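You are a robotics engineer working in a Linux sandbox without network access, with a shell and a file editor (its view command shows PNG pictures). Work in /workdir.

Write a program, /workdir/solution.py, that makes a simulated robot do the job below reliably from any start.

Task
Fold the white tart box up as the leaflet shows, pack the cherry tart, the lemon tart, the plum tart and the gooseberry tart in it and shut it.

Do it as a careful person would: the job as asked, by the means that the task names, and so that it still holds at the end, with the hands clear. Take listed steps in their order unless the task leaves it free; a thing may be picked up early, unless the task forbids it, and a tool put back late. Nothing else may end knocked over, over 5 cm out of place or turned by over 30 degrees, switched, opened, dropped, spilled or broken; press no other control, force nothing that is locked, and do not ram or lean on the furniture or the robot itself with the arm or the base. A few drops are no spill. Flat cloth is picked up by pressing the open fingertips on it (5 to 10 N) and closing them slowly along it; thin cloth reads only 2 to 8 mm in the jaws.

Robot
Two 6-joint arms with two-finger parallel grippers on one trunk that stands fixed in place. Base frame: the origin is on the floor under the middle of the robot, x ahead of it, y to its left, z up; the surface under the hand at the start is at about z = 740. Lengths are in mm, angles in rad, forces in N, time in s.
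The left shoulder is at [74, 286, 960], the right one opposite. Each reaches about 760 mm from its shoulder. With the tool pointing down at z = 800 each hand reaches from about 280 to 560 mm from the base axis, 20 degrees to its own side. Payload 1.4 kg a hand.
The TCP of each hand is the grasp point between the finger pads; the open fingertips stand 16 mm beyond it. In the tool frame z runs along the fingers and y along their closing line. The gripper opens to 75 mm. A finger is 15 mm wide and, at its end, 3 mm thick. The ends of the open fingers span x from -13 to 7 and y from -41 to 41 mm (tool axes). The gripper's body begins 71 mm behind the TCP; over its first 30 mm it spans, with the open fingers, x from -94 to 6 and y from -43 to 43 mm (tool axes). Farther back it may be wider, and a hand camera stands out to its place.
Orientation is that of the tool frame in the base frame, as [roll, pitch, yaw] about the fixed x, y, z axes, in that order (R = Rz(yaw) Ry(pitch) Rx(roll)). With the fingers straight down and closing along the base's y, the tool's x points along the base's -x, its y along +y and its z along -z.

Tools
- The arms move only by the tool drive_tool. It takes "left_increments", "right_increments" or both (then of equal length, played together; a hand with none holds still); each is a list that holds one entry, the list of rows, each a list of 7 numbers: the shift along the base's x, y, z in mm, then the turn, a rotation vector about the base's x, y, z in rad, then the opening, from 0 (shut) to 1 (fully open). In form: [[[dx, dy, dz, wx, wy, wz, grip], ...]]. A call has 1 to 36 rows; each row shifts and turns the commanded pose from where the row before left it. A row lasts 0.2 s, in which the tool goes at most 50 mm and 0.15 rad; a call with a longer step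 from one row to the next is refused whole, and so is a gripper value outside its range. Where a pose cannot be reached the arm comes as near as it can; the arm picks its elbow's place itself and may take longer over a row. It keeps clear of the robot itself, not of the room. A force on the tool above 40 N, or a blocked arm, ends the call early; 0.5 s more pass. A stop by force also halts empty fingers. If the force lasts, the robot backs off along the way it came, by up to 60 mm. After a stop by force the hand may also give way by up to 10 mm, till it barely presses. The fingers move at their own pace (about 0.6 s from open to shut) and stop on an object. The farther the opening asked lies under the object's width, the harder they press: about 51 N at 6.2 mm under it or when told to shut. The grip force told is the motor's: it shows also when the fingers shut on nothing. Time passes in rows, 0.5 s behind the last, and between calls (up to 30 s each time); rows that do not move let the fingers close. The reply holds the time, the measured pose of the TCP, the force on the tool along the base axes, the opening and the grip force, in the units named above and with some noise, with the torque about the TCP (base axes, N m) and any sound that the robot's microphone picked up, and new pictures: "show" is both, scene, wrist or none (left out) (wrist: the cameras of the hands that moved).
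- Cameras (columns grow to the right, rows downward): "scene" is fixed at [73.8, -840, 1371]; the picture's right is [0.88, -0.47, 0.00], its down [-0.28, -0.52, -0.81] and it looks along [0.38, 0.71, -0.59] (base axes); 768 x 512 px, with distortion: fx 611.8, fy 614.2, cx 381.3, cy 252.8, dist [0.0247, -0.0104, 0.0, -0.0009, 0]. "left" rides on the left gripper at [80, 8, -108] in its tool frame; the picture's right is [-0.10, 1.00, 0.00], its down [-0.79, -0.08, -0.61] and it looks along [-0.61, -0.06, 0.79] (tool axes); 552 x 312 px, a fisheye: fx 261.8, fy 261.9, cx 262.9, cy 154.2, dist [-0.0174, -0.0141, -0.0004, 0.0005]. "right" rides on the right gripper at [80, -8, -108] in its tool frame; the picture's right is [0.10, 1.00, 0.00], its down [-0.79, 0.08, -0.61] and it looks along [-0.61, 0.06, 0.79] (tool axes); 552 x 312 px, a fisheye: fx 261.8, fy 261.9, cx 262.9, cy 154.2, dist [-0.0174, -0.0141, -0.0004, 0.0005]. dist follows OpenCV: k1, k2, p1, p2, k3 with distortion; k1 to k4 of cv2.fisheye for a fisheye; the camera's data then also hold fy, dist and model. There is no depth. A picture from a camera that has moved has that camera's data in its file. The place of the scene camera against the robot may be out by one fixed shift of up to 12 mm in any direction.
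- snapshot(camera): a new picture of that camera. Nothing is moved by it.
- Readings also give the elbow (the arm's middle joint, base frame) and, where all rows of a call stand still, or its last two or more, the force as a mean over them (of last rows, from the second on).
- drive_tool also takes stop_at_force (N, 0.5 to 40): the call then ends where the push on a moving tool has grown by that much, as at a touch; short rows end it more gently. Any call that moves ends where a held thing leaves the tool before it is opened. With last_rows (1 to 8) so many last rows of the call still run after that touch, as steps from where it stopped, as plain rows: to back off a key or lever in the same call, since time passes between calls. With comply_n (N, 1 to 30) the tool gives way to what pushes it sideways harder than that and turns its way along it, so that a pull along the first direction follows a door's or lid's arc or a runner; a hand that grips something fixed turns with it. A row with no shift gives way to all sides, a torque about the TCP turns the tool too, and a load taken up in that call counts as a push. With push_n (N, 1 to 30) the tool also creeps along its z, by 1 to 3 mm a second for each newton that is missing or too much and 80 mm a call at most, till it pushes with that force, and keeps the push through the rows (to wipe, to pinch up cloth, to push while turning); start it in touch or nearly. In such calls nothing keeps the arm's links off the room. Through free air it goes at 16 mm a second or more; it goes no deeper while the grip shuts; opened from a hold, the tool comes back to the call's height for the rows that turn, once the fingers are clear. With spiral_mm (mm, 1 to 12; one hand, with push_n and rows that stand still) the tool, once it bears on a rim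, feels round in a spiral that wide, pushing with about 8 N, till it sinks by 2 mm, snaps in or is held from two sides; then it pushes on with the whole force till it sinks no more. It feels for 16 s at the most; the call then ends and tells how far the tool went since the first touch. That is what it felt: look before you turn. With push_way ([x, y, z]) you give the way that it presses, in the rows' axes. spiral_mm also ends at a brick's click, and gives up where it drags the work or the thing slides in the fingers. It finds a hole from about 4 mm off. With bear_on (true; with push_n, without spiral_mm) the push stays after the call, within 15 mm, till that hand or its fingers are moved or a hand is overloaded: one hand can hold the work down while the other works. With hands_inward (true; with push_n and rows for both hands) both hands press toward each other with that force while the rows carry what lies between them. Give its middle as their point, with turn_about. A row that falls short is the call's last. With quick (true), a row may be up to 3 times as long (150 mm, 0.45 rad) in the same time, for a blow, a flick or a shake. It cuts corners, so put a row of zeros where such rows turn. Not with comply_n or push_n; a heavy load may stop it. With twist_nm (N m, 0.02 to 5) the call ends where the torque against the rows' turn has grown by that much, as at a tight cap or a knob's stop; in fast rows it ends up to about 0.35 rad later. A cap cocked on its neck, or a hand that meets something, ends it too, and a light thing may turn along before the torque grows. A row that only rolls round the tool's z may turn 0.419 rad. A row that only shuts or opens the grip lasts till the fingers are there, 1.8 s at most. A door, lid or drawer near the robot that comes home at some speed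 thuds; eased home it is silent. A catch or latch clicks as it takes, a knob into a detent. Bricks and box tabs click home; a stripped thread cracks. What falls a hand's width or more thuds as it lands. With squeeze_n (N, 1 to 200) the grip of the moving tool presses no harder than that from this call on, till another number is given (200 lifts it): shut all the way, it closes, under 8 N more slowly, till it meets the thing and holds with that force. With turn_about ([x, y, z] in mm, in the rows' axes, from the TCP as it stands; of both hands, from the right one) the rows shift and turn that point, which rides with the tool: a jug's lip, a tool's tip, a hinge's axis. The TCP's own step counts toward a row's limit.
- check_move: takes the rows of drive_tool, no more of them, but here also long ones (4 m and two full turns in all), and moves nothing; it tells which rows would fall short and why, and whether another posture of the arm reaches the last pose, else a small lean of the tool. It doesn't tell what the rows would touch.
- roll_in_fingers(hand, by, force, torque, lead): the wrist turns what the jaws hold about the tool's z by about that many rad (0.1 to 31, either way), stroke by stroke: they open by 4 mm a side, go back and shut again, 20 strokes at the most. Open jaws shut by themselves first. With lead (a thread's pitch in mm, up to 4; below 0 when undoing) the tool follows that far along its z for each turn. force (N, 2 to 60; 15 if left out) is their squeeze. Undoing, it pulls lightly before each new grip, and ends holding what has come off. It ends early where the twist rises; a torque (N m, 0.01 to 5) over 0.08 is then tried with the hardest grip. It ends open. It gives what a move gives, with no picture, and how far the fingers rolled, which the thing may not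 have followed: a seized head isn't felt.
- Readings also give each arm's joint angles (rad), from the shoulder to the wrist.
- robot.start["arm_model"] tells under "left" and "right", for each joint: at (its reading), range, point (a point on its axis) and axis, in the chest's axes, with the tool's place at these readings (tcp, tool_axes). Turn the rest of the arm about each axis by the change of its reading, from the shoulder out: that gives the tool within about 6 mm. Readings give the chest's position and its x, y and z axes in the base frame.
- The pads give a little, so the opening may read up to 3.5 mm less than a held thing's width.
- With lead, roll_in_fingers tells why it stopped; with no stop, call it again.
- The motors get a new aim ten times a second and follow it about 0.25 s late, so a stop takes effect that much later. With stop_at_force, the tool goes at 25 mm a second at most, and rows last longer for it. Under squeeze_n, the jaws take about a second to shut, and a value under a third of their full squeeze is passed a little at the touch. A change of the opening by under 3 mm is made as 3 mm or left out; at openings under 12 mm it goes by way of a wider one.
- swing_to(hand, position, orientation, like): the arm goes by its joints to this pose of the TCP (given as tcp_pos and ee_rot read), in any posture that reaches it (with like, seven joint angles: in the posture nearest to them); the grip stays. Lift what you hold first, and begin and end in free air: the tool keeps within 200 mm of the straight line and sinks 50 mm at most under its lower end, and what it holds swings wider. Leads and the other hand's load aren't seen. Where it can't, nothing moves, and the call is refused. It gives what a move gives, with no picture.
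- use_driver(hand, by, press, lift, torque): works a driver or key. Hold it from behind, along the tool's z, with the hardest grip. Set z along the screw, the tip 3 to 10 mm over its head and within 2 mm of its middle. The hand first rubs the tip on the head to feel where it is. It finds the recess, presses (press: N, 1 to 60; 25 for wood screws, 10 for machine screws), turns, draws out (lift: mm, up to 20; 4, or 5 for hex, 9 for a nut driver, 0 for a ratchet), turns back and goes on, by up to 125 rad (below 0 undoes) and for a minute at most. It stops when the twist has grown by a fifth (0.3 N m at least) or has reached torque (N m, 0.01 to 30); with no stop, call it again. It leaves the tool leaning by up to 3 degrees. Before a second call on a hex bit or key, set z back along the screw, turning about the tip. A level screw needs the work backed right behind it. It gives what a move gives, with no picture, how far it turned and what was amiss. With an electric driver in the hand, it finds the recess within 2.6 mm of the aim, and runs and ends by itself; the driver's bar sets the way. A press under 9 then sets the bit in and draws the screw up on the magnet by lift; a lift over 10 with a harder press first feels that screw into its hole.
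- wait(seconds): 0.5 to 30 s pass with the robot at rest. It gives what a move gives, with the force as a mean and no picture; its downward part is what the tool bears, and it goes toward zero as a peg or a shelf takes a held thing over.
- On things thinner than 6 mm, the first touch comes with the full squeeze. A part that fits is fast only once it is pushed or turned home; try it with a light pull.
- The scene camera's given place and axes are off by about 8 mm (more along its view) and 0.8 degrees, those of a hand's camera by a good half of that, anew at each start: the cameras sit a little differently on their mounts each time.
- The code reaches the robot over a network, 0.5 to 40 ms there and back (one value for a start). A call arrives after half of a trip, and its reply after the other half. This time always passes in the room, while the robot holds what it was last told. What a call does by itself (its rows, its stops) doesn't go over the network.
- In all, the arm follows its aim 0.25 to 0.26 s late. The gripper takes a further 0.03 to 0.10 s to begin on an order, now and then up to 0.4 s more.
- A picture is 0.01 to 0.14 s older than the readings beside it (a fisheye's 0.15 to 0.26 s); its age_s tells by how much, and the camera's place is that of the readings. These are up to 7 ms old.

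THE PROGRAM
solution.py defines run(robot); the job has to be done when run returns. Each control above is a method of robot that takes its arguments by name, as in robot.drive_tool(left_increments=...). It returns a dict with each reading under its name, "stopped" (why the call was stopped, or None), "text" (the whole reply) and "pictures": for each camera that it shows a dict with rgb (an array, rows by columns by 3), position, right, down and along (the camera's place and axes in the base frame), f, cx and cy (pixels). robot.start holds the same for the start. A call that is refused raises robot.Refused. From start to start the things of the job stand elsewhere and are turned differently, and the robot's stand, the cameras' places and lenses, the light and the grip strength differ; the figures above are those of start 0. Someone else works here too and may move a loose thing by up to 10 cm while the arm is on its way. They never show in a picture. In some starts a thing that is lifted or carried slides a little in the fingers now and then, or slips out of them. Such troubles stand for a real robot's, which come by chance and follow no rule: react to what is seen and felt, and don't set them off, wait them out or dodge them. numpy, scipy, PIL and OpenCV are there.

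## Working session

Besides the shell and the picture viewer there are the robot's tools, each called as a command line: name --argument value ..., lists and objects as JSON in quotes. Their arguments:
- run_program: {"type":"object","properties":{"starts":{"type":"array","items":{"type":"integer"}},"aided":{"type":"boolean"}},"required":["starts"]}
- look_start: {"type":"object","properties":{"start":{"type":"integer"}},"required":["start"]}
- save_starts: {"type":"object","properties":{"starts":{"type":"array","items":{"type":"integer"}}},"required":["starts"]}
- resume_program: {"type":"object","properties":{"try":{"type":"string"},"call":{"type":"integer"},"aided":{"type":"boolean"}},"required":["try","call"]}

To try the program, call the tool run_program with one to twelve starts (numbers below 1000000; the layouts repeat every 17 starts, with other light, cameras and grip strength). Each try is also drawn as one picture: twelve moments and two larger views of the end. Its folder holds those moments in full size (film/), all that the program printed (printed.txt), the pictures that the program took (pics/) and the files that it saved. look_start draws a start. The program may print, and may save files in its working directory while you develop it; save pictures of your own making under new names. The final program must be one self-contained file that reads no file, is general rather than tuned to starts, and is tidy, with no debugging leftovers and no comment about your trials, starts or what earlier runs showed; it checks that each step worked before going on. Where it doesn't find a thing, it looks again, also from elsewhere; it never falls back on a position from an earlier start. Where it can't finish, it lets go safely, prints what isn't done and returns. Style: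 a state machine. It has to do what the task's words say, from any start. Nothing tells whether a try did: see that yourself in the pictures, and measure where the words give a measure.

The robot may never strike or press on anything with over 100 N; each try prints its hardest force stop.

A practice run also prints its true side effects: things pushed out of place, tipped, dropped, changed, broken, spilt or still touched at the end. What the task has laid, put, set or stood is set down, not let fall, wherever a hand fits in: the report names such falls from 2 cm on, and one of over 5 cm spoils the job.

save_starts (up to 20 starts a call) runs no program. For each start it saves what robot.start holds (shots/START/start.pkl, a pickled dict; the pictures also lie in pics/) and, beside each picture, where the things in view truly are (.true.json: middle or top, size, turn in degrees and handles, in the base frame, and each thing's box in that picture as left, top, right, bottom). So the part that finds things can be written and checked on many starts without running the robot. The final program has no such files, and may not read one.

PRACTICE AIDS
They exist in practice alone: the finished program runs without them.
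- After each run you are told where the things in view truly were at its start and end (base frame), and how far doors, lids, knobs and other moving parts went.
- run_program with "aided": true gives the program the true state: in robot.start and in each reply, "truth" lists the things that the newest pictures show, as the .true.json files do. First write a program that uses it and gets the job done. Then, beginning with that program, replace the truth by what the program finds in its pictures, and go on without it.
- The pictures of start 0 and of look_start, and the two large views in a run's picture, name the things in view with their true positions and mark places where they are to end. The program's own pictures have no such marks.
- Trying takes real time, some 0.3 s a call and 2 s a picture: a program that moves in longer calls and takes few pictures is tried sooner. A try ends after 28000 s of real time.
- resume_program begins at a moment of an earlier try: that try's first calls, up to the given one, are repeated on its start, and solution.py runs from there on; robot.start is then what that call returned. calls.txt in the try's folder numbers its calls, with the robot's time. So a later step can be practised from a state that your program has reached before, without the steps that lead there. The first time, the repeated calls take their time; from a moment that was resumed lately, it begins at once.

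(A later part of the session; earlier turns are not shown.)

run_program --starts '[212,215,213,216,222,223,224,225,226,227,228,229]' --aided true

```text
start 212: the program ran to its end; ended at 1902 s after 904 calls; force stops 0; side effects: gk tart1 broken; picture: runs/120_start212/film.png
truly, at the start (base frame, mm): white tart box middle [358.0, -24.0, 741.0], turned 150.0 degrees; cherry tart middle [227.0, 286.0, 750.0], turned 148.0 degrees; white tart box inside top [357.0, -25.0, 743.0], turned 150.0 degrees; lemon tart middle [513.0, 181.0, 750.0], turned -129.0 degrees; plum tart middle [320.0, -409.0, 750.0], turned -8.0 degrees; gooseberry tart middle [402.0, -350.0, 750.0], turned -74.0 degrees; white tart box right front ear middle [322.0, 127.0, 741.0], turned to -0.0 degrees (shut 90.0, open 0.0); white tart box left back ear middle [395.0, -174.0, 741.0], turned to 0.0 degrees (shut 90.0, open 0.0); white tart box left lid wing middle [330.0, -265.0, 741.0], turned to 0.0 degrees (shut 90.0, open 0.0); white tart box back wall middle [302.0, -121.0, 741.0], turned to -0.0 degrees (shut 90.0, open 0.0); white tart box lid middle [248.0, -214.0, 741.0], turned to 0.0 degrees (shut 90.0, open 0.0); white tart box right side middle [265.0, 30.0, 741.0], turned to -0.0 degrees (shut 90.0, open 0.0); white tart box front wall middle [414.0, 73.0, 741.0], turned to -0.0 degrees (shut 90.0, open 0.0); white tart box wall top middle [429.0, 98.0, 741.0], turned to -0.0 degrees (shut 90.0, open 0.0); white tart box inner wall middle [443.0, 123.0, 741.0], turned to -0.0 degrees (shut 90.0, open 0.0); white tart box left side middle [451.0, -78.0, 741.0], turned to -0.0 degrees (shut 90.0, open 0.0)
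truly, at the end (base frame, mm): white tart box middle [366.0, -7.0, 741.0], turned 179.0 degrees; white tart box wall top middle [368.0, 76.0, 793.0], turned to 88.2 degrees (shut 90.0, open 0.0); white tart box right back ear middle [311.0, -90.0, 767.0], turned to 89.4 degrees (shut 90.0, open 0.0); white tart box front wall middle [368.0, 80.0, 767.0], turned to 89.4 degrees (shut 90.0, open 0.0); white tart box back wall middle [364.0, -95.0, 767.0], turned to 87.4 degrees (shut 90.0, open 0.0); white tart box lid flap middle [367.0, 68.0, 774.0], turned to 87.9 degrees (shut 90.0, open 0.0); white tart box lid middle [366.0, -14.0, 794.0], turned to 91.6 degrees (shut 90.0, open 0.0); white tart box right lid wing middle [288.0, -9.0, 774.0], turned to 87.8 degrees (shut 90.0, open 0.0); white tart box right side middle [284.0, -6.0, 767.0], turned to 89.2 degrees (shut 90.0, open 0.0)
truly, parts that move: white tart box right front ear turns from 90 (shut) to 0 (open) degrees: -0 at the start, -0 to 152.1 on the way, 89.6 at the end; white tart box left back ear turns from 90 (shut) to 0 (open) degrees: 0 at the start, -3.4 to 151.2 on the way, 89.4 at the end; white tart box left lid wing turns from 90 (shut) to 0 (open) degrees: 0 at the start, 0 to 151.8 on the way, 89.5 at the end; white tart box back wall turns from 90 (shut) to 0 (open) degrees: -0 at the start, -1.2 to 90.5 on the way, 87.4 at the end; white tart box lid turns from 90 (shut) to 0 (open) degrees: 0 at the start, -3.3 to 91.6 on the way, 91.6 at the end; white tart box right side turns from 90 (shut) to 0 (open) degrees: -0 at the start, -0 to 134.1 on the way, 89.2 at the end; white tart box front wall turns from 90 (shut) to 0 (open) degrees: -0 at the start, -3.1 to 90.6 on the way,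 89.4 at the end; white tart box wall top turns from 90 (shut) to 0 (open) degrees: -0 at the start, -0 to 89.9 on the way, 88.2 at the end
The box is folded, packed and shut.

start 215: the program ran to its end; ended at 1740 s after 836 calls; force stops 0; side effects: none; picture: runs/120_start215/film.png
truly, at the start (base frame, mm): white tart box middle [456.0, 37.0, 741.0], turned -177.0 degrees; cherry tart middle [392.0, 442.0, 750.0], turned 79.0 degrees; white tart box inside top [456.0, 35.0, 743.0], turned -177.0 degrees; lemon tart middle [623.0, 300.0, 750.0], turned -90.0 degrees; plum tart middle [535.0, -404.0, 750.0], turned -133.0 degrees; gooseberry tart middle [393.0, -406.0, 750.0], turned 123.0 degrees; white tart box right front ear middle [343.0, 143.0, 741.0], turned to -0.0 degrees (shut 90.0, open 0.0); white tart box right side middle [349.0, 31.0, 741.0], turned to 0.0 degrees (shut 90.0, open 0.0); white tart box front wall middle [450.0, 149.0, 741.0], turned to -0.0 degrees (shut 90.0, open 0.0); white tart box wall top middle [449.0, 178.0, 741.0], turned to -0.0 degrees (shut 90.0, open 0.0); white tart box inner wall middle [447.0, 206.0, 741.0], turned to -0.0 degrees (shut 90.0, open 0.0); white tart box right back ear middle [355.0, -81.0, 741.0], turned to 0.0 degrees (shut 90.0, open 0.0); white tart box right lid wing middle [372.0, -191.0, 741.0], turned to 0.0 degrees (shut 90.0, open 0.0); white tart box left front ear middle [557.0, 155.0, 741.0], turned to -0.0 degrees (shut 90.0, open 0.0); white tart box back wall middle [462.0, -75.0, 741.0], turned to -0.0 degrees (shut 90.0, open 0.0); white tart box left side middle [563.0, 43.0, 741.0], turned to -0.0 degrees (shut 90.0, open 0.0)
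truly, at the end (base frame, mm): white tart box middle [397.0, 8.0, 741.0], turned 176.0 degrees; white tart box wall top middle [402.0, 91.0, 793.0], turned to 82.5 degrees (shut 90.0, open 0.0); white tart box front wall middle [402.0, 94.0, 767.0], turned to 89.5 degrees (shut 90.0, open 0.0); white tart box inner wall middle [402.0, 87.0, 768.0], turned to 96.6 degrees (shut 90.0, open 0.0); white tart box lid flap middle [402.0, 83.0, 774.0], turned to 88.0 degrees (shut 90.0, open 0.0); white tart box back wall middle [391.0, -80.0, 767.0], turned to 87.4 degrees (shut 90.0, open 0.0); white tart box right side middle [315.0, 13.0, 767.0], turned to 89.2 degrees (shut 90.0, open 0.0); white tart box right lid wing middle [319.0, 9.0, 774.0], turned to 87.8 degrees (shut 90.0, open 0.0); white tart box lid middle [396.0, 0.0, 794.0], turned to 91.6 degrees (shut 90.0, open 0.0)
truly, parts that move: white tart box right front ear turns from 90 (shut) to 0 (open) degrees: -0 at the start, -0 to 152.1 on the way, 89.6 at the end; white tart box right side turns from 90 (shut) to 0 (open) degrees: 0 at the start, 0 to 133.7 on the way, 89.2 at the end; white tart box front wall turns from 90 (shut) to 0 (open) degrees: -0 at the start, -1 to 90.6 on the way, 89.5 at the end; white tart box wall top turns from 90 (shut) to 0 (open) degrees: -0 at the start, -0.6 to 84.2 on the way, 82.5 at the end; white tart box inner wall turns from 90 (shut) to 0 (open) degrees: -0 at the start, -0 to 127.7 on the way, 96.6 at the end; white tart box right back ear turns from 90 (shut) to 0 (open) degrees: 0 at the start, 0 to 151.7 on the way, 89.4 at the end; white tart box right lid wing turns from 90 (shut) to 0 (open) degrees: 0 at the start, 0 to 141.2 on the way, 87.8 at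 the end; white tart box left front ear turns from 90 (shut) to 0 (open) degrees: -0 at the start, -5.3 to 151.4 on the way, 89.6 at the end
The box is folded, packed and shut.

start 213: the program ran to its end; ended at 1923 s after 937 calls; force stops 0; side effects: none; picture: runs/120_start213/film.png
truly, at the start (base frame, mm): white tart box middle [417.0, 9.0, 741.0], turned -163.0 degrees; cherry tart middle [307.0, 273.0, 750.0], turned 173.0 degrees; white tart box inside top [418.0, 8.0, 743.0], turned -163.0 degrees; lemon tart middle [459.0, 341.0, 750.0], turned -108.0 degrees; plum tart middle [340.0, -315.0, 750.0], turned 61.0 degrees; gooseberry tart middle [498.0, -465.0, 750.0], turned 66.0 degrees; white tart box right front ear middle [282.0, 85.0, 741.0], turned to -0.0 degrees (shut 90.0, open 0.0); white tart box right back ear middle [349.0, -129.0, 741.0], turned to 0.0 degrees (shut 90.0, open 0.0); white tart box right side middle [315.0, -23.0, 741.0], turned to -0.0 degrees (shut 90.0, open 0.0); white tart box front wall middle [384.0, 116.0, 741.0], turned to -0.0 degrees (shut 90.0, open 0.0); white tart box wall top middle [375.0, 144.0, 741.0], turned to -0.0 degrees (shut 90.0, open 0.0); white tart box right lid wing middle [391.0, -232.0, 741.0], turned to 0.0 degrees (shut 90.0, open 0.0); white tart box inner wall middle [367.0, 171.0, 741.0], turned to -0.0 degrees (shut 90.0, open 0.0); white tart box back wall middle [451.0, -98.0, 741.0], turned to -0.0 degrees (shut 90.0, open 0.0); white tart box lid middle [483.0, -200.0, 741.0], turned to 0.0 degrees (shut 90.0, open 0.0); white tart box left front ear middle [486.0, 148.0, 741.0], turned to -0.0 degrees (shut 90.0, open 0.0)
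truly, at the end (base frame, mm): white tart box middle [362.0, -3.0, 741.0], turned 178.0 degrees; white tart box wall top middle [365.0, 81.0, 793.0], turned to 82.4 degrees (shut 90.0, open 0.0); white tart box front wall middle [365.0, 84.0, 767.0], turned to 89.5 degrees (shut 90.0, open 0.0); white tart box inner wall middle [365.0, 77.0, 768.0], turned to 96.7 degrees (shut 90.0, open 0.0); white tart box lid flap middle [365.0, 73.0, 770.0], turned to 86.6 degrees (shut 90.0, open 0.0); white tart box back wall middle [358.0, -90.0, 767.0], turned to 87.6 degrees (shut 90.0, open 0.0); white tart box right side middle [280.0, 1.0, 767.0], turned to 89.4 degrees (shut 90.0, open 0.0); white tart box right lid wing middle [284.0, -3.0, 772.0], turned to 87.9 degrees (shut 90.0, open 0.0); white tart box lid middle [362.0, -10.0, 791.0], turned to 93.1 degrees (shut 90.0, open 0.0)
truly, parts that move: white tart box right front ear turns from 90 (shut) to 0 (open) degrees: -0 at the start, -0 to 151.7 on the way, 89.6 at the end; white tart box right back ear turns from 90 (shut) to 0 (open) degrees: 0 at the start, 0 to 151.8 on the way, 89.5 at the end; white tart box right side turns from 90 (shut) to 0 (open) degrees: -0 at the start, -0 to 132.3 on the way, 89.4 at the end; white tart box front wall turns from 90 (shut) to 0 (open) degrees: -0 at the start, -0.5 to 90.6 on the way, 89.5 at the end; white tart box wall top turns from 90 (shut) to 0 (open) degrees: -0 at the start, -0.1 to 84.3 on the way, 82.4 at the end; white tart box right lid wing turns from 90 (shut) to 0 (open) degrees: 0 at the start, 0 to 143 on the way, 87.9 at the end; white tart box inner wall turns from 90 (shut) to 0 (open) degrees: -0 at the start, -0 to 125.3 on the way, 96.7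 at the end; white tart box back wall turns from 90 (shut) to 0 (open) degrees: -0 at the start, -0.1 to 90.5 on the way, 87.6 at the end
The box is folded, packed and shut.

start 216: the program ran to its end; ended at 1951 s after 957 calls; force stops 0; side effects: none; picture: runs/120_start216/film.png
truly, at the start (base frame, mm): white tart box middle [521.0, 157.0, 741.0], turned -160.0 degrees; cherry tart middle [340.0, 308.0, 750.0], turned -178.0 degrees; white tart box inside top [521.0, 156.0, 743.0], turned -160.0 degrees; lemon tart middle [546.0, 456.0, 750.0], turned 28.0 degrees; plum tart middle [461.0, -209.0, 750.0], turned -110.0 degrees; gooseberry tart middle [603.0, -246.0, 750.0], turned -129.0 degrees; white tart box right front ear middle [381.0, 225.0, 741.0], turned to -0.0 degrees (shut 90.0, open 0.0); white tart box inner wall middle [462.0, 316.0, 741.0], turned to -0.0 degrees (shut 90.0, open 0.0); white tart box wall top middle [472.0, 289.0, 741.0], turned to -0.0 degrees (shut 90.0, open 0.0); white tart box front wall middle [482.0, 262.0, 741.0], turned to -0.0 degrees (shut 90.0, open 0.0); white tart box right side middle [420.0, 120.0, 741.0], turned to -0.0 degrees (shut 90.0, open 0.0); white tart box right back ear middle [459.0, 15.0, 741.0], turned to 0.0 degrees (shut 90.0, open 0.0); white tart box left front ear middle [582.0, 300.0, 741.0], turned to -0.0 degrees (shut 90.0, open 0.0); white tart box right lid wing middle [507.0, -85.0, 741.0], turned to 0.0 degrees (shut 90.0, open 0.0); white tart box left side middle [621.0, 194.0, 741.0], turned to -0.0 degrees (shut 90.0, open 0.0); white tart box back wall middle [560.0, 52.0, 741.0], turned to -0.0 degrees (shut 90.0, open 0.0)
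truly, at the end (base frame, mm): white tart box middle [402.0, 9.0, 741.0], turned -179.0 degrees; white tart box wall top middle [401.0, 92.0, 793.0], turned to 85.0 degrees (shut 90.0, open 0.0); white tart box front wall middle [400.0, 96.0, 767.0], turned to 89.5 degrees (shut 90.0, open 0.0); white tart box inner wall middle [401.0, 88.0, 768.0], turned to 94.2 degrees (shut 90.0, open 0.0); white tart box lid flap middle [401.0, 84.0, 772.0], turned to 87.2 degrees (shut 90.0, open 0.0); white tart box back wall middle [405.0, -79.0, 767.0], turned to 87.5 degrees (shut 90.0, open 0.0); white tart box right side middle [321.0, 7.0, 767.0], turned to 89.3 degrees (shut 90.0, open 0.0); white tart box right lid wing middle [325.0, 3.0, 773.0], turned to 87.8 degrees (shut 90.0, open 0.0); white tart box lid middle [403.0, 2.0, 793.0], turned to 92.4 degrees (shut 90.0, open 0.0)
truly, parts that move: white tart box right front ear turns from 90 (shut) to 0 (open) degrees: -0 at the start, -0 to 151.9 on the way, 89.6 at the end; white tart box inner wall turns from 90 (shut) to 0 (open) degrees: -0 at the start, -0 to 109.1 on the way, 94.2 at the end; white tart box wall top turns from 90 (shut) to 0 (open) degrees: -0 at the start, -0.1 to 122.2 on the way, 85 at the end; white tart box front wall turns from 90 (shut) to 0 (open) degrees: -0 at the start, -0.4 to 89.9 on the way, 89.5 at the end; white tart box right side turns from 90 (shut) to 0 (open) degrees: -0 at the start, -0 to 132.6 on the way, 89.3 at the end; white tart box right back ear turns from 90 (shut) to 0 (open) degrees: 0 at the start, -0.5 to 150.9 on the way, 89.5 at the end; white tart box left front ear turns from 90 (shut) to 0 (open) degrees: -0 at the start, -2.8 to 151.1 on the way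, 89.6 at the end; white tart box right lid wing turns from 90 (shut) to 0 (open) degrees: 0 at the start, 0 to 151.3 on the way, 87.8 at the end
The box is folded, packed and shut.

start 222: the program ran to its end; ended at 2534 s after 1425 calls; force stops 4, the hardest at 45 N; side effects: none; picture: runs/120_start222/film.png
truly, at the start (base frame, mm): white tart box middle [403.0, -16.0, 741.0], turned -144.0 degrees; cherry tart middle [388.0, 229.0, 750.0], turned 53.0 degrees; white tart box inside top [404.0, -17.0, 743.0], turned -144.0 degrees; lemon tart middle [663.0, 286.0, 750.0], turned -63.0 degrees; plum tart middle [396.0, -387.0, 750.0], turned 173.0 degrees; gooseberry tart middle [533.0, -503.0, 750.0], turned -99.0 degrees; white tart box wall top middle [320.0, 98.0, 741.0], turned to -0.0 degrees (shut 90.0, open 0.0); white tart box front wall middle [337.0, 75.0, 741.0], turned to -0.0 degrees (shut 90.0, open 0.0); white tart box inner wall middle [303.0, 121.0, 741.0], turned to -0.0 degrees (shut 90.0, open 0.0); white tart box right back ear middle [382.0, -169.0, 741.0], turned to 0.0 degrees (shut 90.0, open 0.0); white tart box right front ear middle [250.0, 12.0, 741.0], turned to -0.0 degrees (shut 90.0, open 0.0); white tart box left front ear middle [423.0, 138.0, 741.0], turned to -0.0 degrees (shut 90.0, open 0.0); white tart box right side middle [316.0, -79.0, 741.0], turned to -0.0 degrees (shut 90.0, open 0.0); white tart box right lid wing middle [456.0, -253.0, 741.0], turned to 0.0 degrees (shut 90.0, open 0.0); white tart box back wall middle [469.0, -107.0, 741.0], turned to -0.0 degrees (shut 90.0, open 0.0); white tart box left side middle [489.0, 47.0, 741.0], turned to -0.0 degrees (shut 90.0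, open 0.0)
truly, at the end (base frame, mm): white tart box middle [406.0, 81.0, 741.0], turned 168.0 degrees; cherry tart middle [451.0, 103.0, 753.0], turned -80.0 degrees; white tart box inside top [406.0, 80.0, 743.0], turned 168.0 degrees; lemon tart middle [435.0, 25.0, 753.0], turned -119.0 degrees; plum tart middle [367.0, 42.0, 753.0], turned -139.0 degrees; gooseberry tart middle [382.0, 117.0, 753.0], turned 63.0 degrees; white tart box right front ear middle [371.0, 174.0, 768.0], turned to 89.9 degrees (shut 90.0, open 0.0); white tart box wall top middle [423.0, 163.0, 793.0], turned to 82.8 degrees (shut 90.0, open 0.0); white tart box front wall middle [424.0, 166.0, 767.0], turned to 89.5 degrees (shut 90.0, open 0.0); white tart box inner wall middle [422.0, 159.0, 768.0], turned to 96.3 degrees (shut 90.0, open 0.0); white tart box right side middle [326.0, 98.0, 767.0], turned to 88.7 degrees (shut 90.0, open 0.0); white tart box lid flap middle [375.0, -69.0, 936.0], turned to 99.7 degrees (shut 90.0, open 0.0); white tart box lid middle [376.0, -64.0, 856.0], turned to 24.9 degrees (shut 90.0, open 0.0); white tart box right lid wing middle [299.0, -30.0, 865.0], turned to 76.8 degrees (shut 90.0, open 0.0); white tart box left lid wing middle [458.0, -63.0, 865.0], turned to 81.2 degrees (shut 90.0, open 0.0); white tart box right back ear middle [337.0, 11.0, 768.0], turned to 90.7 degrees (shut 90.0, open 0.0)
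truly, parts that move: white tart box wall top turns from 90 (shut) to 0 (open) degrees: -0 at the start, -0.1 to 84 on the way, 82.8 at the end; white tart box front wall turns from 90 (shut) to 0 (open) degrees: -0 at the start, -0.1 to 90.6 on the way, 89.5 at the end; white tart box inner wall turns from 90 (shut) to 0 (open) degrees: -0 at the start, -0 to 124.7 on the way, 96.3 at the end; white tart box right back ear turns from 90 (shut) to 0 (open) degrees: 0 at the start, 0 to 151.8 on the way, 90.7 at the end; white tart box right front ear turns from 90 (shut) to 0 (open) degrees: -0 at the start, -0 to 152.1 on the way, 89.9 at the end; white tart box left front ear turns from 90 (shut) to 0 (open) degrees: -0 at the start, -4 to 151.3 on the way, 89.9 at the end; white tart box right side turns from 90 (shut) to 0 (open) degrees: -0 at the start, -0 to 129.3 on the way, 88.7 at the end; white tart box right lid wing turns from 90 (shut) to 0 (open) degrees: 0 at the start, 0 to 146.2 on the way, 76.8 at the end
Stopped: could not shut the lid. Not done: shut the lid.

start 223: the program ran to its end; ended at 1940 s after 930 calls; force stops 0; side effects: gk tart2 was dropped, not set down; plum tart was let fall 7 cm into its place; picture: runs/120_start223/film.png
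truly, at the start (base frame, mm): white tart box middle [396.0, 153.0, 741.0], turned -174.0 degrees; cherry tart middle [506.0, 485.0, 750.0], turned 120.0 degrees; white tart box inside top [396.0, 152.0, 743.0], turned -174.0 degrees; lemon tart middle [518.0, 394.0, 750.0], turned -88.0 degrees; plum tart middle [449.0, -249.0, 750.0], turned -151.0 degrees; gooseberry tart middle [342.0, -296.0, 750.0], turned -133.0 degrees; white tart box right lid wing middle [322.0, -78.0, 741.0], turned to 0.0 degrees (shut 90.0, open 0.0); white tart box right back ear middle [301.0, 31.0, 741.0], turned to 0.0 degrees (shut 90.0, open 0.0); white tart box right front ear middle [278.0, 255.0, 741.0], turned to -0.0 degrees (shut 90.0, open 0.0); white tart box front wall middle [384.0, 265.0, 741.0], turned to -0.0 degrees (shut 90.0, open 0.0); white tart box wall top middle [381.0, 294.0, 741.0], turned to -0.0 degrees (shut 90.0, open 0.0); white tart box right side middle [289.0, 143.0, 741.0], turned to -0.0 degrees (shut 90.0, open 0.0); white tart box inner wall middle [379.0, 322.0, 741.0], turned to -0.0 degrees (shut 90.0, open 0.0); white tart box lid middle [418.0, -65.0, 741.0], turned to 0.0 degrees (shut 90.0, open 0.0); white tart box back wall middle [407.0, 42.0, 741.0], turned to -0.0 degrees (shut 90.0, open 0.0); white tart box lid flap middle [429.0, -166.0, 741.0], turned to 0.0 degrees (shut 90.0, open 0.0)
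truly, at the end (base frame, mm): white tart box middle [383.0, 23.0, 741.0], turned 179.0 degrees; white tart box wall top middle [385.0, 106.0, 793.0], turned to 78.7 degrees (shut 90.0, open 0.0); white tart box front wall middle [385.0, 109.0, 767.0], turned to 89.6 degrees (shut 90.0, open 0.0); white tart box inner wall middle [385.0, 102.0, 769.0], turned to 100.3 degrees (shut 90.0, open 0.0); white tart box lid flap middle [385.0, 98.0, 771.0], turned to 87.2 degrees (shut 90.0, open 0.0); white tart box right back ear middle [328.0, -60.0, 767.0], turned to 89.6 degrees (shut 90.0, open 0.0); white tart box back wall middle [381.0, -65.0, 767.0], turned to 87.5 degrees (shut 90.0, open 0.0); white tart box right side middle [301.0, 25.0, 767.0], turned to 89.3 degrees (shut 90.0, open 0.0); white tart box right lid wing middle [305.0, 21.0, 773.0], turned to 87.8 degrees (shut 90.0, open 0.0); white tart box lid middle [383.0, 16.0, 792.0], turned to 92.5 degrees (shut 90.0, open 0.0)
truly, parts that move: white tart box right lid wing turns from 90 (shut) to 0 (open) degrees: 0 at the start, 0 to 146.3 on the way, 87.8 at the end; white tart box right back ear turns from 90 (shut) to 0 (open) degrees: 0 at the start, 0 to 152 on the way, 89.6 at the end; white tart box right front ear turns from 90 (shut) to 0 (open) degrees: -0 at the start, -0 to 152.1 on the way, 89.6 at the end; white tart box front wall turns from 90 (shut) to 0 (open) degrees: -0 at the start, -0.4 to 90.7 on the way, 89.6 at the end; white tart box wall top turns from 90 (shut) to 0 (open) degrees: -0 at the start, -0.1 to 80.5 on the way, 78.7 at the end; white tart box right side turns from 90 (shut) to 0 (open) degrees: -0 at the start, -0 to 131.9 on the way, 89.3 at the end; white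 tart box inner wall turns from 90 (shut) to 0 (open) degrees: -0 at the start, -0 to 140.5 on the way, 100.3 at the end; white tart box lid turns from 90 (shut) to 0 (open) degrees: 0 at the start, -2.5 to 92.5 on the way, 92.5 at the end
The box is folded, packed and shut.

start 224: the program ran to its end; ended at 1887 s after 901 calls; force stops 0; side effects: gk tart1 broken; picture: runs/120_start224/film.png
truly, at the start (base frame, mm): white tart box middle [397.0, -11.0, 741.0], turned 150.0 degrees; cherry tart middle [326.0, 274.0, 750.0], turned 111.0 degrees; white tart box inside top [396.0, -13.0, 743.0], turned 150.0 degrees; lemon tart middle [484.0, 353.0, 750.0], turned 47.0 degrees; plum tart middle [375.0, -460.0, 750.0], turned 68.0 degrees; gooseberry tart middle [444.0, -302.0, 750.0], turned -10.0 degrees; white tart box right front ear middle [361.0, 140.0, 741.0], turned to -0.0 degrees (shut 90.0, open 0.0); white tart box right side middle [304.0, 43.0, 741.0], turned to 0.0 degrees (shut 90.0, open 0.0); white tart box back wall middle [340.0, -108.0, 741.0], turned to -0.0 degrees (shut 90.0, open 0.0); white tart box lid middle [285.0, -200.0, 741.0], turned to 0.0 degrees (shut 90.0, open 0.0); white tart box front wall middle [454.0, 86.0, 741.0], turned to -0.0 degrees (shut 90.0, open 0.0); white tart box right back ear middle [248.0, -53.0, 741.0], turned to 0.0 degrees (shut 90.0, open 0.0); white tart box wall top middle [468.0, 111.0, 741.0], turned to -0.0 degrees (shut 90.0, open 0.0); white tart box right lid wing middle [200.0, -154.0, 741.0], turned to 0.0 degrees (shut 90.0, open 0.0); white tart box inner wall middle [483.0, 135.0, 741.0], turned to -0.0 degrees (shut 90.0, open 0.0); white tart box left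 back ear middle [432.0, -162.0, 741.0], turned to 0.0 degrees (shut 90.0, open 0.0)
truly, at the end (base frame, mm): white tart box middle [377.0, 7.0, 741.0], turned 177.0 degrees; white tart box wall top middle [382.0, 90.0, 793.0], turned to 85.3 degrees (shut 90.0, open 0.0); white tart box front wall middle [382.0, 93.0, 767.0], turned to 89.5 degrees (shut 90.0, open 0.0); white tart box inner wall middle [382.0, 86.0, 768.0], turned to 93.9 degrees (shut 90.0, open 0.0); white tart box lid flap middle [382.0, 82.0, 774.0], turned to 88.0 degrees (shut 90.0, open 0.0); white tart box right back ear middle [319.0, -74.0, 767.0], turned to 89.5 degrees (shut 90.0, open 0.0); white tart box back wall middle [372.0, -81.0, 767.0], turned to 87.4 degrees (shut 90.0, open 0.0); white tart box right side middle [295.0, 11.0, 767.0], turned to 89.2 degrees (shut 90.0, open 0.0); white tart box right lid wing middle [300.0, 7.0, 774.0], turned to 88.9 degrees (shut 90.0, open 0.0); white tart box lid middle [377.0, -1.0, 794.0], turned to 91.6 degrees (shut 90.0, open 0.0)
truly, parts that move: white tart box right front ear turns from 90 (shut) to 0 (open) degrees: -0 at the start, -0 to 151.5 on the way, 89.6 at the end; white tart box right side turns from 90 (shut) to 0 (open) degrees: 0 at the start, 0 to 130.5 on the way, 89.2 at the end; white tart box back wall turns from 90 (shut) to 0 (open) degrees: -0 at the start, -0.6 to 90.5 on the way, 87.4 at the end; white tart box lid turns from 90 (shut) to 0 (open) degrees: 0 at the start, -5.3 to 91.6 on the way, 91.6 at the end; white tart box front wall turns from 90 (shut) to 0 (open) degrees: -0 at the start, -0 to 90.6 on the way, 89.5 at the end; white tart box right back ear turns from 90 (shut) to 0 (open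) degrees: 0 at the start, 0 to 152.4 on the way, 89.5 at the end; white tart box wall top turns from 90 (shut) to 0 (open) degrees: -0 at the start, -0.1 to 87 on the way, 85.3 at the end; white tart box right lid wing turns from 90 (shut) to 0 (open) degrees: 0 at the start, 0 to 152.3 on the way, 88.9 at the end
The box is folded, packed and shut.

start 225: the program ran to its end; ended at 2322 s after 1062 calls; force stops 0; side effects: none; picture: runs/120_start225/film.png
truly, at the start (base frame, mm): white tart box middle [513.0, 156.0, 741.0], turned 170.0 degrees; cherry tart middle [384.0, 476.0, 750.0], turned -158.0 degrees; white tart box inside top [512.0, 154.0, 743.0], turned 170.0 degrees; lemon tart middle [701.0, 379.0, 750.0], turned 97.0 degrees; plum tart middle [406.0, -256.0, 750.0], turned 76.0 degrees; gooseberry tart middle [349.0, -338.0, 750.0], turned -92.0 degrees; white tart box right lid wing middle [378.0, -46.0, 741.0], turned to 0.0 degrees (shut 90.0, open 0.0); white tart box right back ear middle [388.0, 64.0, 741.0], turned to 0.0 degrees (shut 90.0, open 0.0); white tart box right side middle [407.0, 174.0, 741.0], turned to -0.0 degrees (shut 90.0, open 0.0); white tart box right front ear middle [427.0, 285.0, 741.0], turned to -0.0 degrees (shut 90.0, open 0.0); white tart box lid middle [474.0, -60.0, 741.0], turned to 0.0 degrees (shut 90.0, open 0.0); white tart box lid flap middle [456.0, -161.0, 741.0], turned to 0.0 degrees (shut 90.0, open 0.0); white tart box back wall middle [493.0, 45.0, 741.0], turned to -0.0 degrees (shut 90.0, open 0.0); white tart box front wall middle [532.0, 266.0, 741.0], turned to -0.0 degrees (shut 90.0, open 0.0); white tart box wall top middle [537.0, 295.0, 741.0], turned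 to -0.0 degrees (shut 90.0, open 0.0); white tart box inner wall middle [542.0, 323.0, 741.0], turned to -0.0 degrees (shut 90.0, open 0.0)
truly, at the end (base frame, mm): white tart box middle [371.0, 23.0, 741.0], turned -179.0 degrees; white tart box wall top middle [369.0, 106.0, 793.0], turned to 84.8 degrees (shut 90.0, open 0.0); white tart box front wall middle [369.0, 109.0, 767.0], turned to 89.5 degrees (shut 90.0, open 0.0); white tart box inner wall middle [370.0, 102.0, 768.0], turned to 94.3 degrees (shut 90.0, open 0.0); white tart box lid flap middle [370.0, 98.0, 771.0], turned to 87.0 degrees (shut 90.0, open 0.0); white tart box back wall middle [373.0, -65.0, 767.0], turned to 87.5 degrees (shut 90.0, open 0.0); white tart box right side middle [289.0, 21.0, 767.0], turned to 89.3 degrees (shut 90.0, open 0.0); white tart box right lid wing middle [294.0, 17.0, 772.0], turned to 87.9 degrees (shut 90.0, open 0.0); white tart box lid middle [371.0, 15.0, 792.0], turned to 92.8 degrees (shut 90.0, open 0.0)
truly, parts that move: white tart box right lid wing turns from 90 (shut) to 0 (open) degrees: 0 at the start, 0 to 150.8 on the way, 87.9 at the end; white tart box right back ear turns from 90 (shut) to 0 (open) degrees: 0 at the start, 0 to 151.5 on the way, 89.6 at the end; white tart box right side turns from 90 (shut) to 0 (open) degrees: -0 at the start, -0 to 133.6 on the way, 89.3 at the end; white tart box right front ear turns from 90 (shut) to 0 (open) degrees: -0 at the start, -0 to 151.9 on the way, 89.6 at the end; white tart box lid turns from 90 (shut) to 0 (open) degrees: 0 at the start, -5 to 92.8 on the way, 92.8 at the end; white tart box lid flap turns from 90 (shut) to 0 (open) degrees: 0 at the start, 0 to 113.4 on the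 way, 87 at the end; white tart box back wall turns from 90 (shut) to 0 (open) degrees: -0 at the start, -0.3 to 90.5 on the way, 87.5 at the end; white tart box front wall turns from 90 (shut) to 0 (open) degrees: -0 at the start, -0.7 to 90.6 on the way, 89.5 at the end
The box is folded, packed and shut.

start 226: the program ran to its end; ended at 1995 s after 920 calls; force stops 0; side effects: none; picture: runs/120_start226/film.png
truly, at the start (base frame, mm): white tart box middle [480.0, -38.0, 741.0], turned -174.0 degrees; cherry tart middle [453.0, 383.0, 750.0], turned -130.0 degrees; white tart box inside top [480.0, -40.0, 743.0], turned -174.0 degrees; lemon tart middle [583.0, 246.0, 750.0], turned 121.0 degrees; plum tart middle [340.0, -350.0, 750.0], turned 123.0 degrees; gooseberry tart middle [588.0, -476.0, 750.0], turned -50.0 degrees; white tart box right front ear middle [362.0, 63.0, 741.0], turned to -0.0 degrees (shut 90.0, open 0.0); white tart box right back ear middle [384.0, -160.0, 741.0], turned to 0.0 degrees (shut 90.0, open 0.0); white tart box inner wall middle [463.0, 131.0, 741.0], turned to -0.0 degrees (shut 90.0, open 0.0); white tart box wall top middle [466.0, 102.0, 741.0], turned to -0.0 degrees (shut 90.0, open 0.0); white tart box front wall middle [469.0, 74.0, 741.0], turned to -0.0 degrees (shut 90.0, open 0.0); white tart box right side middle [373.0, -49.0, 741.0], turned to -0.0 degrees (shut 90.0, open 0.0); white tart box right lid wing middle [405.0, -269.0, 741.0], turned to 0.0 degrees (shut 90.0, open 0.0); white tart box back wall middle [491.0, -150.0, 741.0], turned to -0.0 degrees (shut 90.0, open 0.0); white tart box lid middle [501.0, -256.0, 741.0], turned to 0.0 degrees (shut 90.0, open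 0.0); white tart box left front ear middle [576.0, 84.0, 741.0], turned to -0.0 degrees (shut 90.0, open 0.0)
truly, at the end (base frame, mm): white tart box middle [387.0, 7.0, 741.0], turned -180.0 degrees; white tart box wall top middle [386.0, 91.0, 793.0], turned to 86.2 degrees (shut 90.0, open 0.0); white tart box front wall middle [386.0, 94.0, 767.0], turned to 89.4 degrees (shut 90.0, open 0.0); white tart box inner wall middle [386.0, 87.0, 768.0], turned to 93.0 degrees (shut 90.0, open 0.0); white tart box lid flap middle [386.0, 83.0, 772.0], turned to 87.4 degrees (shut 90.0, open 0.0); white tart box right back ear middle [334.0, -76.0, 767.0], turned to 89.4 degrees (shut 90.0, open 0.0); white tart box back wall middle [387.0, -80.0, 767.0], turned to 87.5 degrees (shut 90.0, open 0.0); white tart box right side middle [305.0, 7.0, 767.0], turned to 89.2 degrees (shut 90.0, open 0.0); white tart box right lid wing middle [309.0, 3.0, 773.0], turned to 87.8 degrees (shut 90.0, open 0.0); white tart box lid middle [387.0, 0.0, 793.0], turned to 92.2 degrees (shut 90.0, open 0.0)
truly, parts that move: white tart box right front ear turns from 90 (shut) to 0 (open) degrees: -0 at the start, -0 to 152.1 on the way, 89.6 at the end; white tart box right back ear turns from 90 (shut) to 0 (open) degrees: 0 at the start, 0 to 151.4 on the way, 89.4 at the end; white tart box inner wall turns from 90 (shut) to 0 (open) degrees: -0 at the start, -0 to 136 on the way, 93 at the end; white tart box wall top turns from 90 (shut) to 0 (open) degrees: -0 at the start, -0.1 to 88 on the way, 86.2 at the end; white tart box front wall turns from 90 (shut) to 0 (open) degrees: -0 at the start, -0.1 to 91.5 on the way, 89.4 at the end; white tart box right side turns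 from 90 (shut) to 0 (open) degrees: -0 at the start, -0 to 131.5 on the way, 89.2 at the end; white tart box right lid wing turns from 90 (shut) to 0 (open) degrees: 0 at the start, 0 to 147.5 on the way, 87.8 at the end; white tart box back wall turns from 90 (shut) to 0 (open) degrees: -0 at the start, -0.9 to 90.5 on the way, 87.5 at the end
The box is folded, packed and shut.

start 227: the program ran to its end; ended at 2920 s after 1536 calls; force stops 0; side effects: gk tart0 broken; gk tart2 broken; picture: runs/120_start227/film.png
truly, at the start (base frame, mm): white tart box middle [347.0, 43.0, 741.0], turned 174.0 degrees; cherry tart middle [350.0, 306.0, 750.0], turned 8.0 degrees; white tart box inside top [347.0, 41.0, 743.0], turned 174.0 degrees; lemon tart middle [481.0, 314.0, 750.0], turned -10.0 degrees; plum tart middle [283.0, -355.0, 750.0], turned 31.0 degrees; gooseberry tart middle [434.0, -400.0, 750.0], turned -162.0 degrees; white tart box front wall middle [358.0, 155.0, 741.0], turned to -0.0 degrees (shut 90.0, open 0.0); white tart box right front ear middle [252.0, 166.0, 741.0], turned to -0.0 degrees (shut 90.0, open 0.0); white tart box wall top middle [361.0, 184.0, 741.0], turned to -0.0 degrees (shut 90.0, open 0.0); white tart box right side middle [241.0, 54.0, 741.0], turned to -0.0 degrees (shut 90.0, open 0.0); white tart box inner wall middle [364.0, 212.0, 741.0], turned to -0.0 degrees (shut 90.0, open 0.0); white tart box lid middle [325.0, -175.0, 741.0], turned to 0.0 degrees (shut 90.0, open 0.0); white tart box right lid wing middle [229.0, -169.0, 741.0], turned to 0.0 degrees (shut 90.0, open 0.0); white tart box left front ear middle [465.0, 144.0, 741.0], turned to -0.0 degrees (shut 90.0, open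 0.0); white tart box back wall middle [336.0, -69.0, 741.0], turned to -0.0 degrees (shut 90.0, open 0.0); white tart box left side middle [454.0, 32.0, 741.0], turned to -0.0 degrees (shut 90.0, open 0.0)
truly, at the end (base frame, mm): white tart box middle [360.0, 1.0, 741.0], turned 178.0 degrees; cherry tart middle [400.0, -53.0, 753.0], turned -11.0 degrees; white tart box inside top [360.0, -1.0, 743.0], turned 178.0 degrees; lemon tart middle [394.0, 15.0, 753.0], turned -143.0 degrees; plum tart middle [332.0, -29.0, 751.0], turned 124.0 degrees; gooseberry tart middle [324.0, 26.0, 753.0], turned -172.0 degrees; white tart box lid flap middle [355.0, -158.0, 935.0], turned to 97.3 degrees (shut 90.0, open 0.0); white tart box lid middle [355.0, -151.0, 854.0], turned to 25.3 degrees (shut 90.0, open 0.0); white tart box right lid wing middle [274.0, -131.0, 864.0], turned to 76.0 degrees (shut 90.0, open 0.0); white tart box left lid wing middle [435.0, -136.0, 864.0], turned to 83.0 degrees (shut 90.0, open 0.0); white tart box wall top middle [363.0, 84.0, 793.0], turned to 87.0 degrees (shut 90.0, open 0.0); white tart box front wall middle [363.0, 87.0, 767.0], turned to 89.4 degrees (shut 90.0, open 0.0); white tart box back wall middle [356.0, -104.0, 759.0], turned to 44.4 degrees (shut 90.0, open 0.0); white tart box inner wall middle [363.0, 80.0, 768.0], turned to 92.2 degrees (shut 90.0, open 0.0); white tart box right back ear middle [304.0, -81.0, 768.0], turned to 90.5 degrees (shut 90.0, open 0.0); white tart box left back ear middle [411.0, -84.0, 767.0], turned to 90.4 degrees (shut 90.0, open 0.0)
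truly, parts that move: white tart box front wall turns from 90 (shut) to 0 (open) degrees: -0 at the start, -1.4 to 90.6 on the way, 89.4 at the end; white tart box right front ear turns from 90 (shut) to 0 (open) degrees: -0 at the start, -0 to 151.7 on the way, 89.6 at the end; white tart box wall top turns from 90 (shut) to 0 (open) degrees: -0 at the start, -0.1 to 89.4 on the way, 87 at the end; white tart box right side turns from 90 (shut) to 0 (open) degrees: -0 at the start, -0 to 132.9 on the way, 88.9 at the end; white tart box inner wall turns from 90 (shut) to 0 (open) degrees: -0 at the start, -0 to 135.8 on the way, 92.2 at the end; white tart box lid turns from 90 (shut) to 0 (open) degrees: 0 at the start, -3.4 to 52.3 on the way, 25.3 at the end; white tart box right lid wing turns from 90 (shut) to 0 (open) degrees: 0 at the start, 0 to 145.8 on the way, 76 at the end; white tart box left front ear turns from 90 (shut) to 0 (open) degrees: -0 at the start, -4.6 to 151 on the way, 89.6 at the end
Stopped: could not shut the lid. Not done: shut the lid.

start 228: the program ran to its end; ended at 1949 s after 938 calls; force stops 0; side effects: gk tart2 broken; picture: runs/120_start228/film.png
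truly, at the start (base frame, mm): white tart box middle [479.0, 126.0, 741.0], turned -168.0 degrees; cherry tart middle [382.0, 394.0, 750.0], turned 69.0 degrees; white tart box inside top [479.0, 124.0, 743.0], turned -168.0 degrees; lemon tart middle [607.0, 351.0, 750.0], turned 92.0 degrees; plum tart middle [403.0, -309.0, 750.0], turned 112.0 degrees; gooseberry tart middle [490.0, -374.0, 750.0], turned 157.0 degrees; white tart box right front ear middle [352.0, 215.0, 741.0], turned to -0.0 degrees (shut 90.0, open 0.0); white tart box inner wall middle [445.0, 292.0, 741.0], turned to -0.0 degrees (shut 90.0, open 0.0); white tart box wall top middle [451.0, 264.0, 741.0], turned to -0.0 degrees (shut 90.0, open 0.0); white tart box front wall middle [457.0, 236.0, 741.0], turned to -0.0 degrees (shut 90.0, open 0.0); white tart box right side middle [374.0, 104.0, 741.0], turned to -0.0 degrees (shut 90.0, open 0.0); white tart box left front ear middle [561.0, 257.0, 741.0], turned to -0.0 degrees (shut 90.0, open 0.0); white tart box left side middle [584.0, 147.0, 741.0], turned to -0.0 degrees (shut 90.0, open 0.0); white tart box right back ear middle [397.0, -5.0, 741.0], turned to 0.0 degrees (shut 90.0, open 0.0); white tart box back wall middle [502.0, 16.0, 741.0], turned to -0.0 degrees (shut 90.0, open 0.0); white tart box left back ear middle [606.0, 38.0, 741.0], turned to 0.0 degrees (shut 90.0, open 0.0)
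truly, at the end (base frame, mm): white tart box middle [371.0, 13.0, 741.0], turned -174.0 degrees; white tart box wall top middle [362.0, 96.0, 793.0], turned to 87.9 degrees (shut 90.0, open 0.0); white tart box front wall middle [362.0, 100.0, 767.0], turned to 89.4 degrees (shut 90.0, open 0.0); white tart box inner wall middle [363.0, 92.0, 768.0], turned to 91.3 degrees (shut 90.0, open 0.0); white tart box right back ear middle [328.0, -76.0, 767.0], turned to 89.5 degrees (shut 90.0, open 0.0); white tart box lid flap middle [363.0, 88.0, 771.0], turned to 87.2 degrees (shut 90.0, open 0.0); white tart box back wall middle [381.0, -74.0, 767.0], turned to 87.5 degrees (shut 90.0, open 0.0); white tart box right lid wing middle [295.0, 1.0, 773.0], turned to 87.8 degrees (shut 90.0, open 0.0); white tart box lid middle [372.0, 6.0, 792.0], turned to 92.5 degrees (shut 90.0, open 0.0); white tart box right side middle [290.0, 4.0, 767.0], turned to 89.3 degrees (shut 90.0, open 0.0)
truly, parts that move: white tart box right front ear turns from 90 (shut) to 0 (open) degrees: -0 at the start, -0 to 152.1 on the way, 89.6 at the end; white tart box inner wall turns from 90 (shut) to 0 (open) degrees: -0 at the start, -0 to 134.4 on the way, 91.3 at the end; white tart box wall top turns from 90 (shut) to 0 (open) degrees: -0 at the start, -1.5 to 89.6 on the way, 87.9 at the end; white tart box front wall turns from 90 (shut) to 0 (open) degrees: -0 at the start, -0.3 to 90.6 on the way, 89.4 at the end; white tart box right side turns from 90 (shut) to 0 (open) degrees: -0 at the start, -0 to 129.8 on the way, 89.3 at the end; white tart box left front ear turns from 90 (shut) to 0 (open) degrees: -0 at the start, -3.6 to 150.3 on the way, 89.6 at the end; white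 tart box left side turns from 90 (shut) to 0 (open) degrees: -0 at the start, -0 to 136.3 on the way, 89.3 at the end; white tart box right back ear turns from 90 (shut) to 0 (open) degrees: 0 at the start, 0 to 152 on the way, 89.5 at the end
The box is folded, packed and shut.

start 229: the program ran to its end; ended at 1776 s after 849 calls; force stops 0; side effects: none; picture: runs/120_start229/film.png
truly, at the start (base frame, mm): white tart box middle [358.0, -24.0, 741.0], turned 150.0 degrees; cherry tart middle [227.0, 286.0, 750.0], turned 148.0 degrees; white tart box inside top [357.0, -25.0, 743.0], turned 150.0 degrees; lemon tart middle [513.0, 181.0, 750.0], turned -129.0 degrees; plum tart middle [320.0, -409.0, 750.0], turned -8.0 degrees; gooseberry tart middle [402.0, -350.0, 750.0], turned -74.0 degrees; white tart box left lid wing middle [330.0, -265.0, 741.0], turned to 0.0 degrees (shut 90.0, open 0.0); white tart box left back ear middle [395.0, -174.0, 741.0], turned to 0.0 degrees (shut 90.0, open 0.0); white tart box lid middle [248.0, -214.0, 741.0], turned to 0.0 degrees (shut 90.0, open 0.0); white tart box back wall middle [302.0, -121.0, 741.0], turned to -0.0 degrees (shut 90.0, open 0.0); white tart box lid flap middle [197.0, -302.0, 741.0], turned to 0.0 degrees (shut 90.0, open 0.0); white tart box right side middle [265.0, 30.0, 741.0], turned to -0.0 degrees (shut 90.0, open 0.0); white tart box right front ear middle [322.0, 127.0, 741.0], turned to -0.0 degrees (shut 90.0, open 0.0); white tart box left side middle [451.0, -78.0, 741.0], turned to -0.0 degrees (shut 90.0, open 0.0); white tart box right lid wing middle [163.0, -168.0, 741.0], turned to 0.0 degrees (shut 90.0, open 0.0); white tart box front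 wall middle [414.0, 73.0, 741.0], turned to -0.0 degrees (shut 90.0, open 0.0)
truly, at the end (base frame, mm): white tart box middle [384.0, -4.0, 741.0], turned -180.0 degrees; white tart box wall top middle [384.0, 80.0, 793.0], turned to 85.8 degrees (shut 90.0, open 0.0); white tart box front wall middle [384.0, 83.0, 767.0], turned to 89.4 degrees (shut 90.0, open 0.0); white tart box right back ear middle [331.0, -88.0, 767.0], turned to 89.4 degrees (shut 90.0, open 0.0); white tart box lid flap middle [384.0, 71.0, 775.0], turned to 88.2 degrees (shut 90.0, open 0.0); white tart box inner wall middle [384.0, 76.0, 768.0], turned to 93.4 degrees (shut 90.0, open 0.0); white tart box back wall middle [384.0, -92.0, 767.0], turned to 87.4 degrees (shut 90.0, open 0.0); white tart box right lid wing middle [306.0, -8.0, 775.0], turned to 87.8 degrees (shut 90.0, open 0.0); white tart box right side middle [302.0, -4.0, 767.0], turned to 89.1 degrees (shut 90.0, open 0.0); white tart box lid middle [384.0, -11.0, 794.0], turned to 91.3 degrees (shut 90.0, open 0.0)
truly, parts that move: white tart box left lid wing turns from 90 (shut) to 0 (open) degrees: 0 at the start, -0.1 to 151.9 on the way, 89.8 at the end; white tart box left back ear turns from 90 (shut) to 0 (open) degrees: 0 at the start, -4.4 to 152.1 on the way, 89.4 at the end; white tart box lid turns from 90 (shut) to 0 (open) degrees: 0 at the start, -4.4 to 91.3 on the way, 91.3 at the end; white tart box back wall turns from 90 (shut) to 0 (open) degrees: -0 at the start, -3.4 to 90.5 on the way, 87.4 at the end; white tart box lid flap turns from 90 (shut) to 0 (open) degrees: 0 at the start, 0 to 112.1 on the way, 88.2 at the end; white tart box right side turns from 90 (shut) to 0 (open) degrees: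 -0 at the start, -0 to 133.1 on the way, 89.1 at the end; white tart box right front ear turns from 90 (shut) to 0 (open) degrees: -0 at the start, -0 to 152.2 on the way, 89.6 at the end; white tart box left side turns from 90 (shut) to 0 (open) degrees: -0 at the start, -0 to 136.7 on the way, 89.1 at the end
The box is folded, packed and shut.
```

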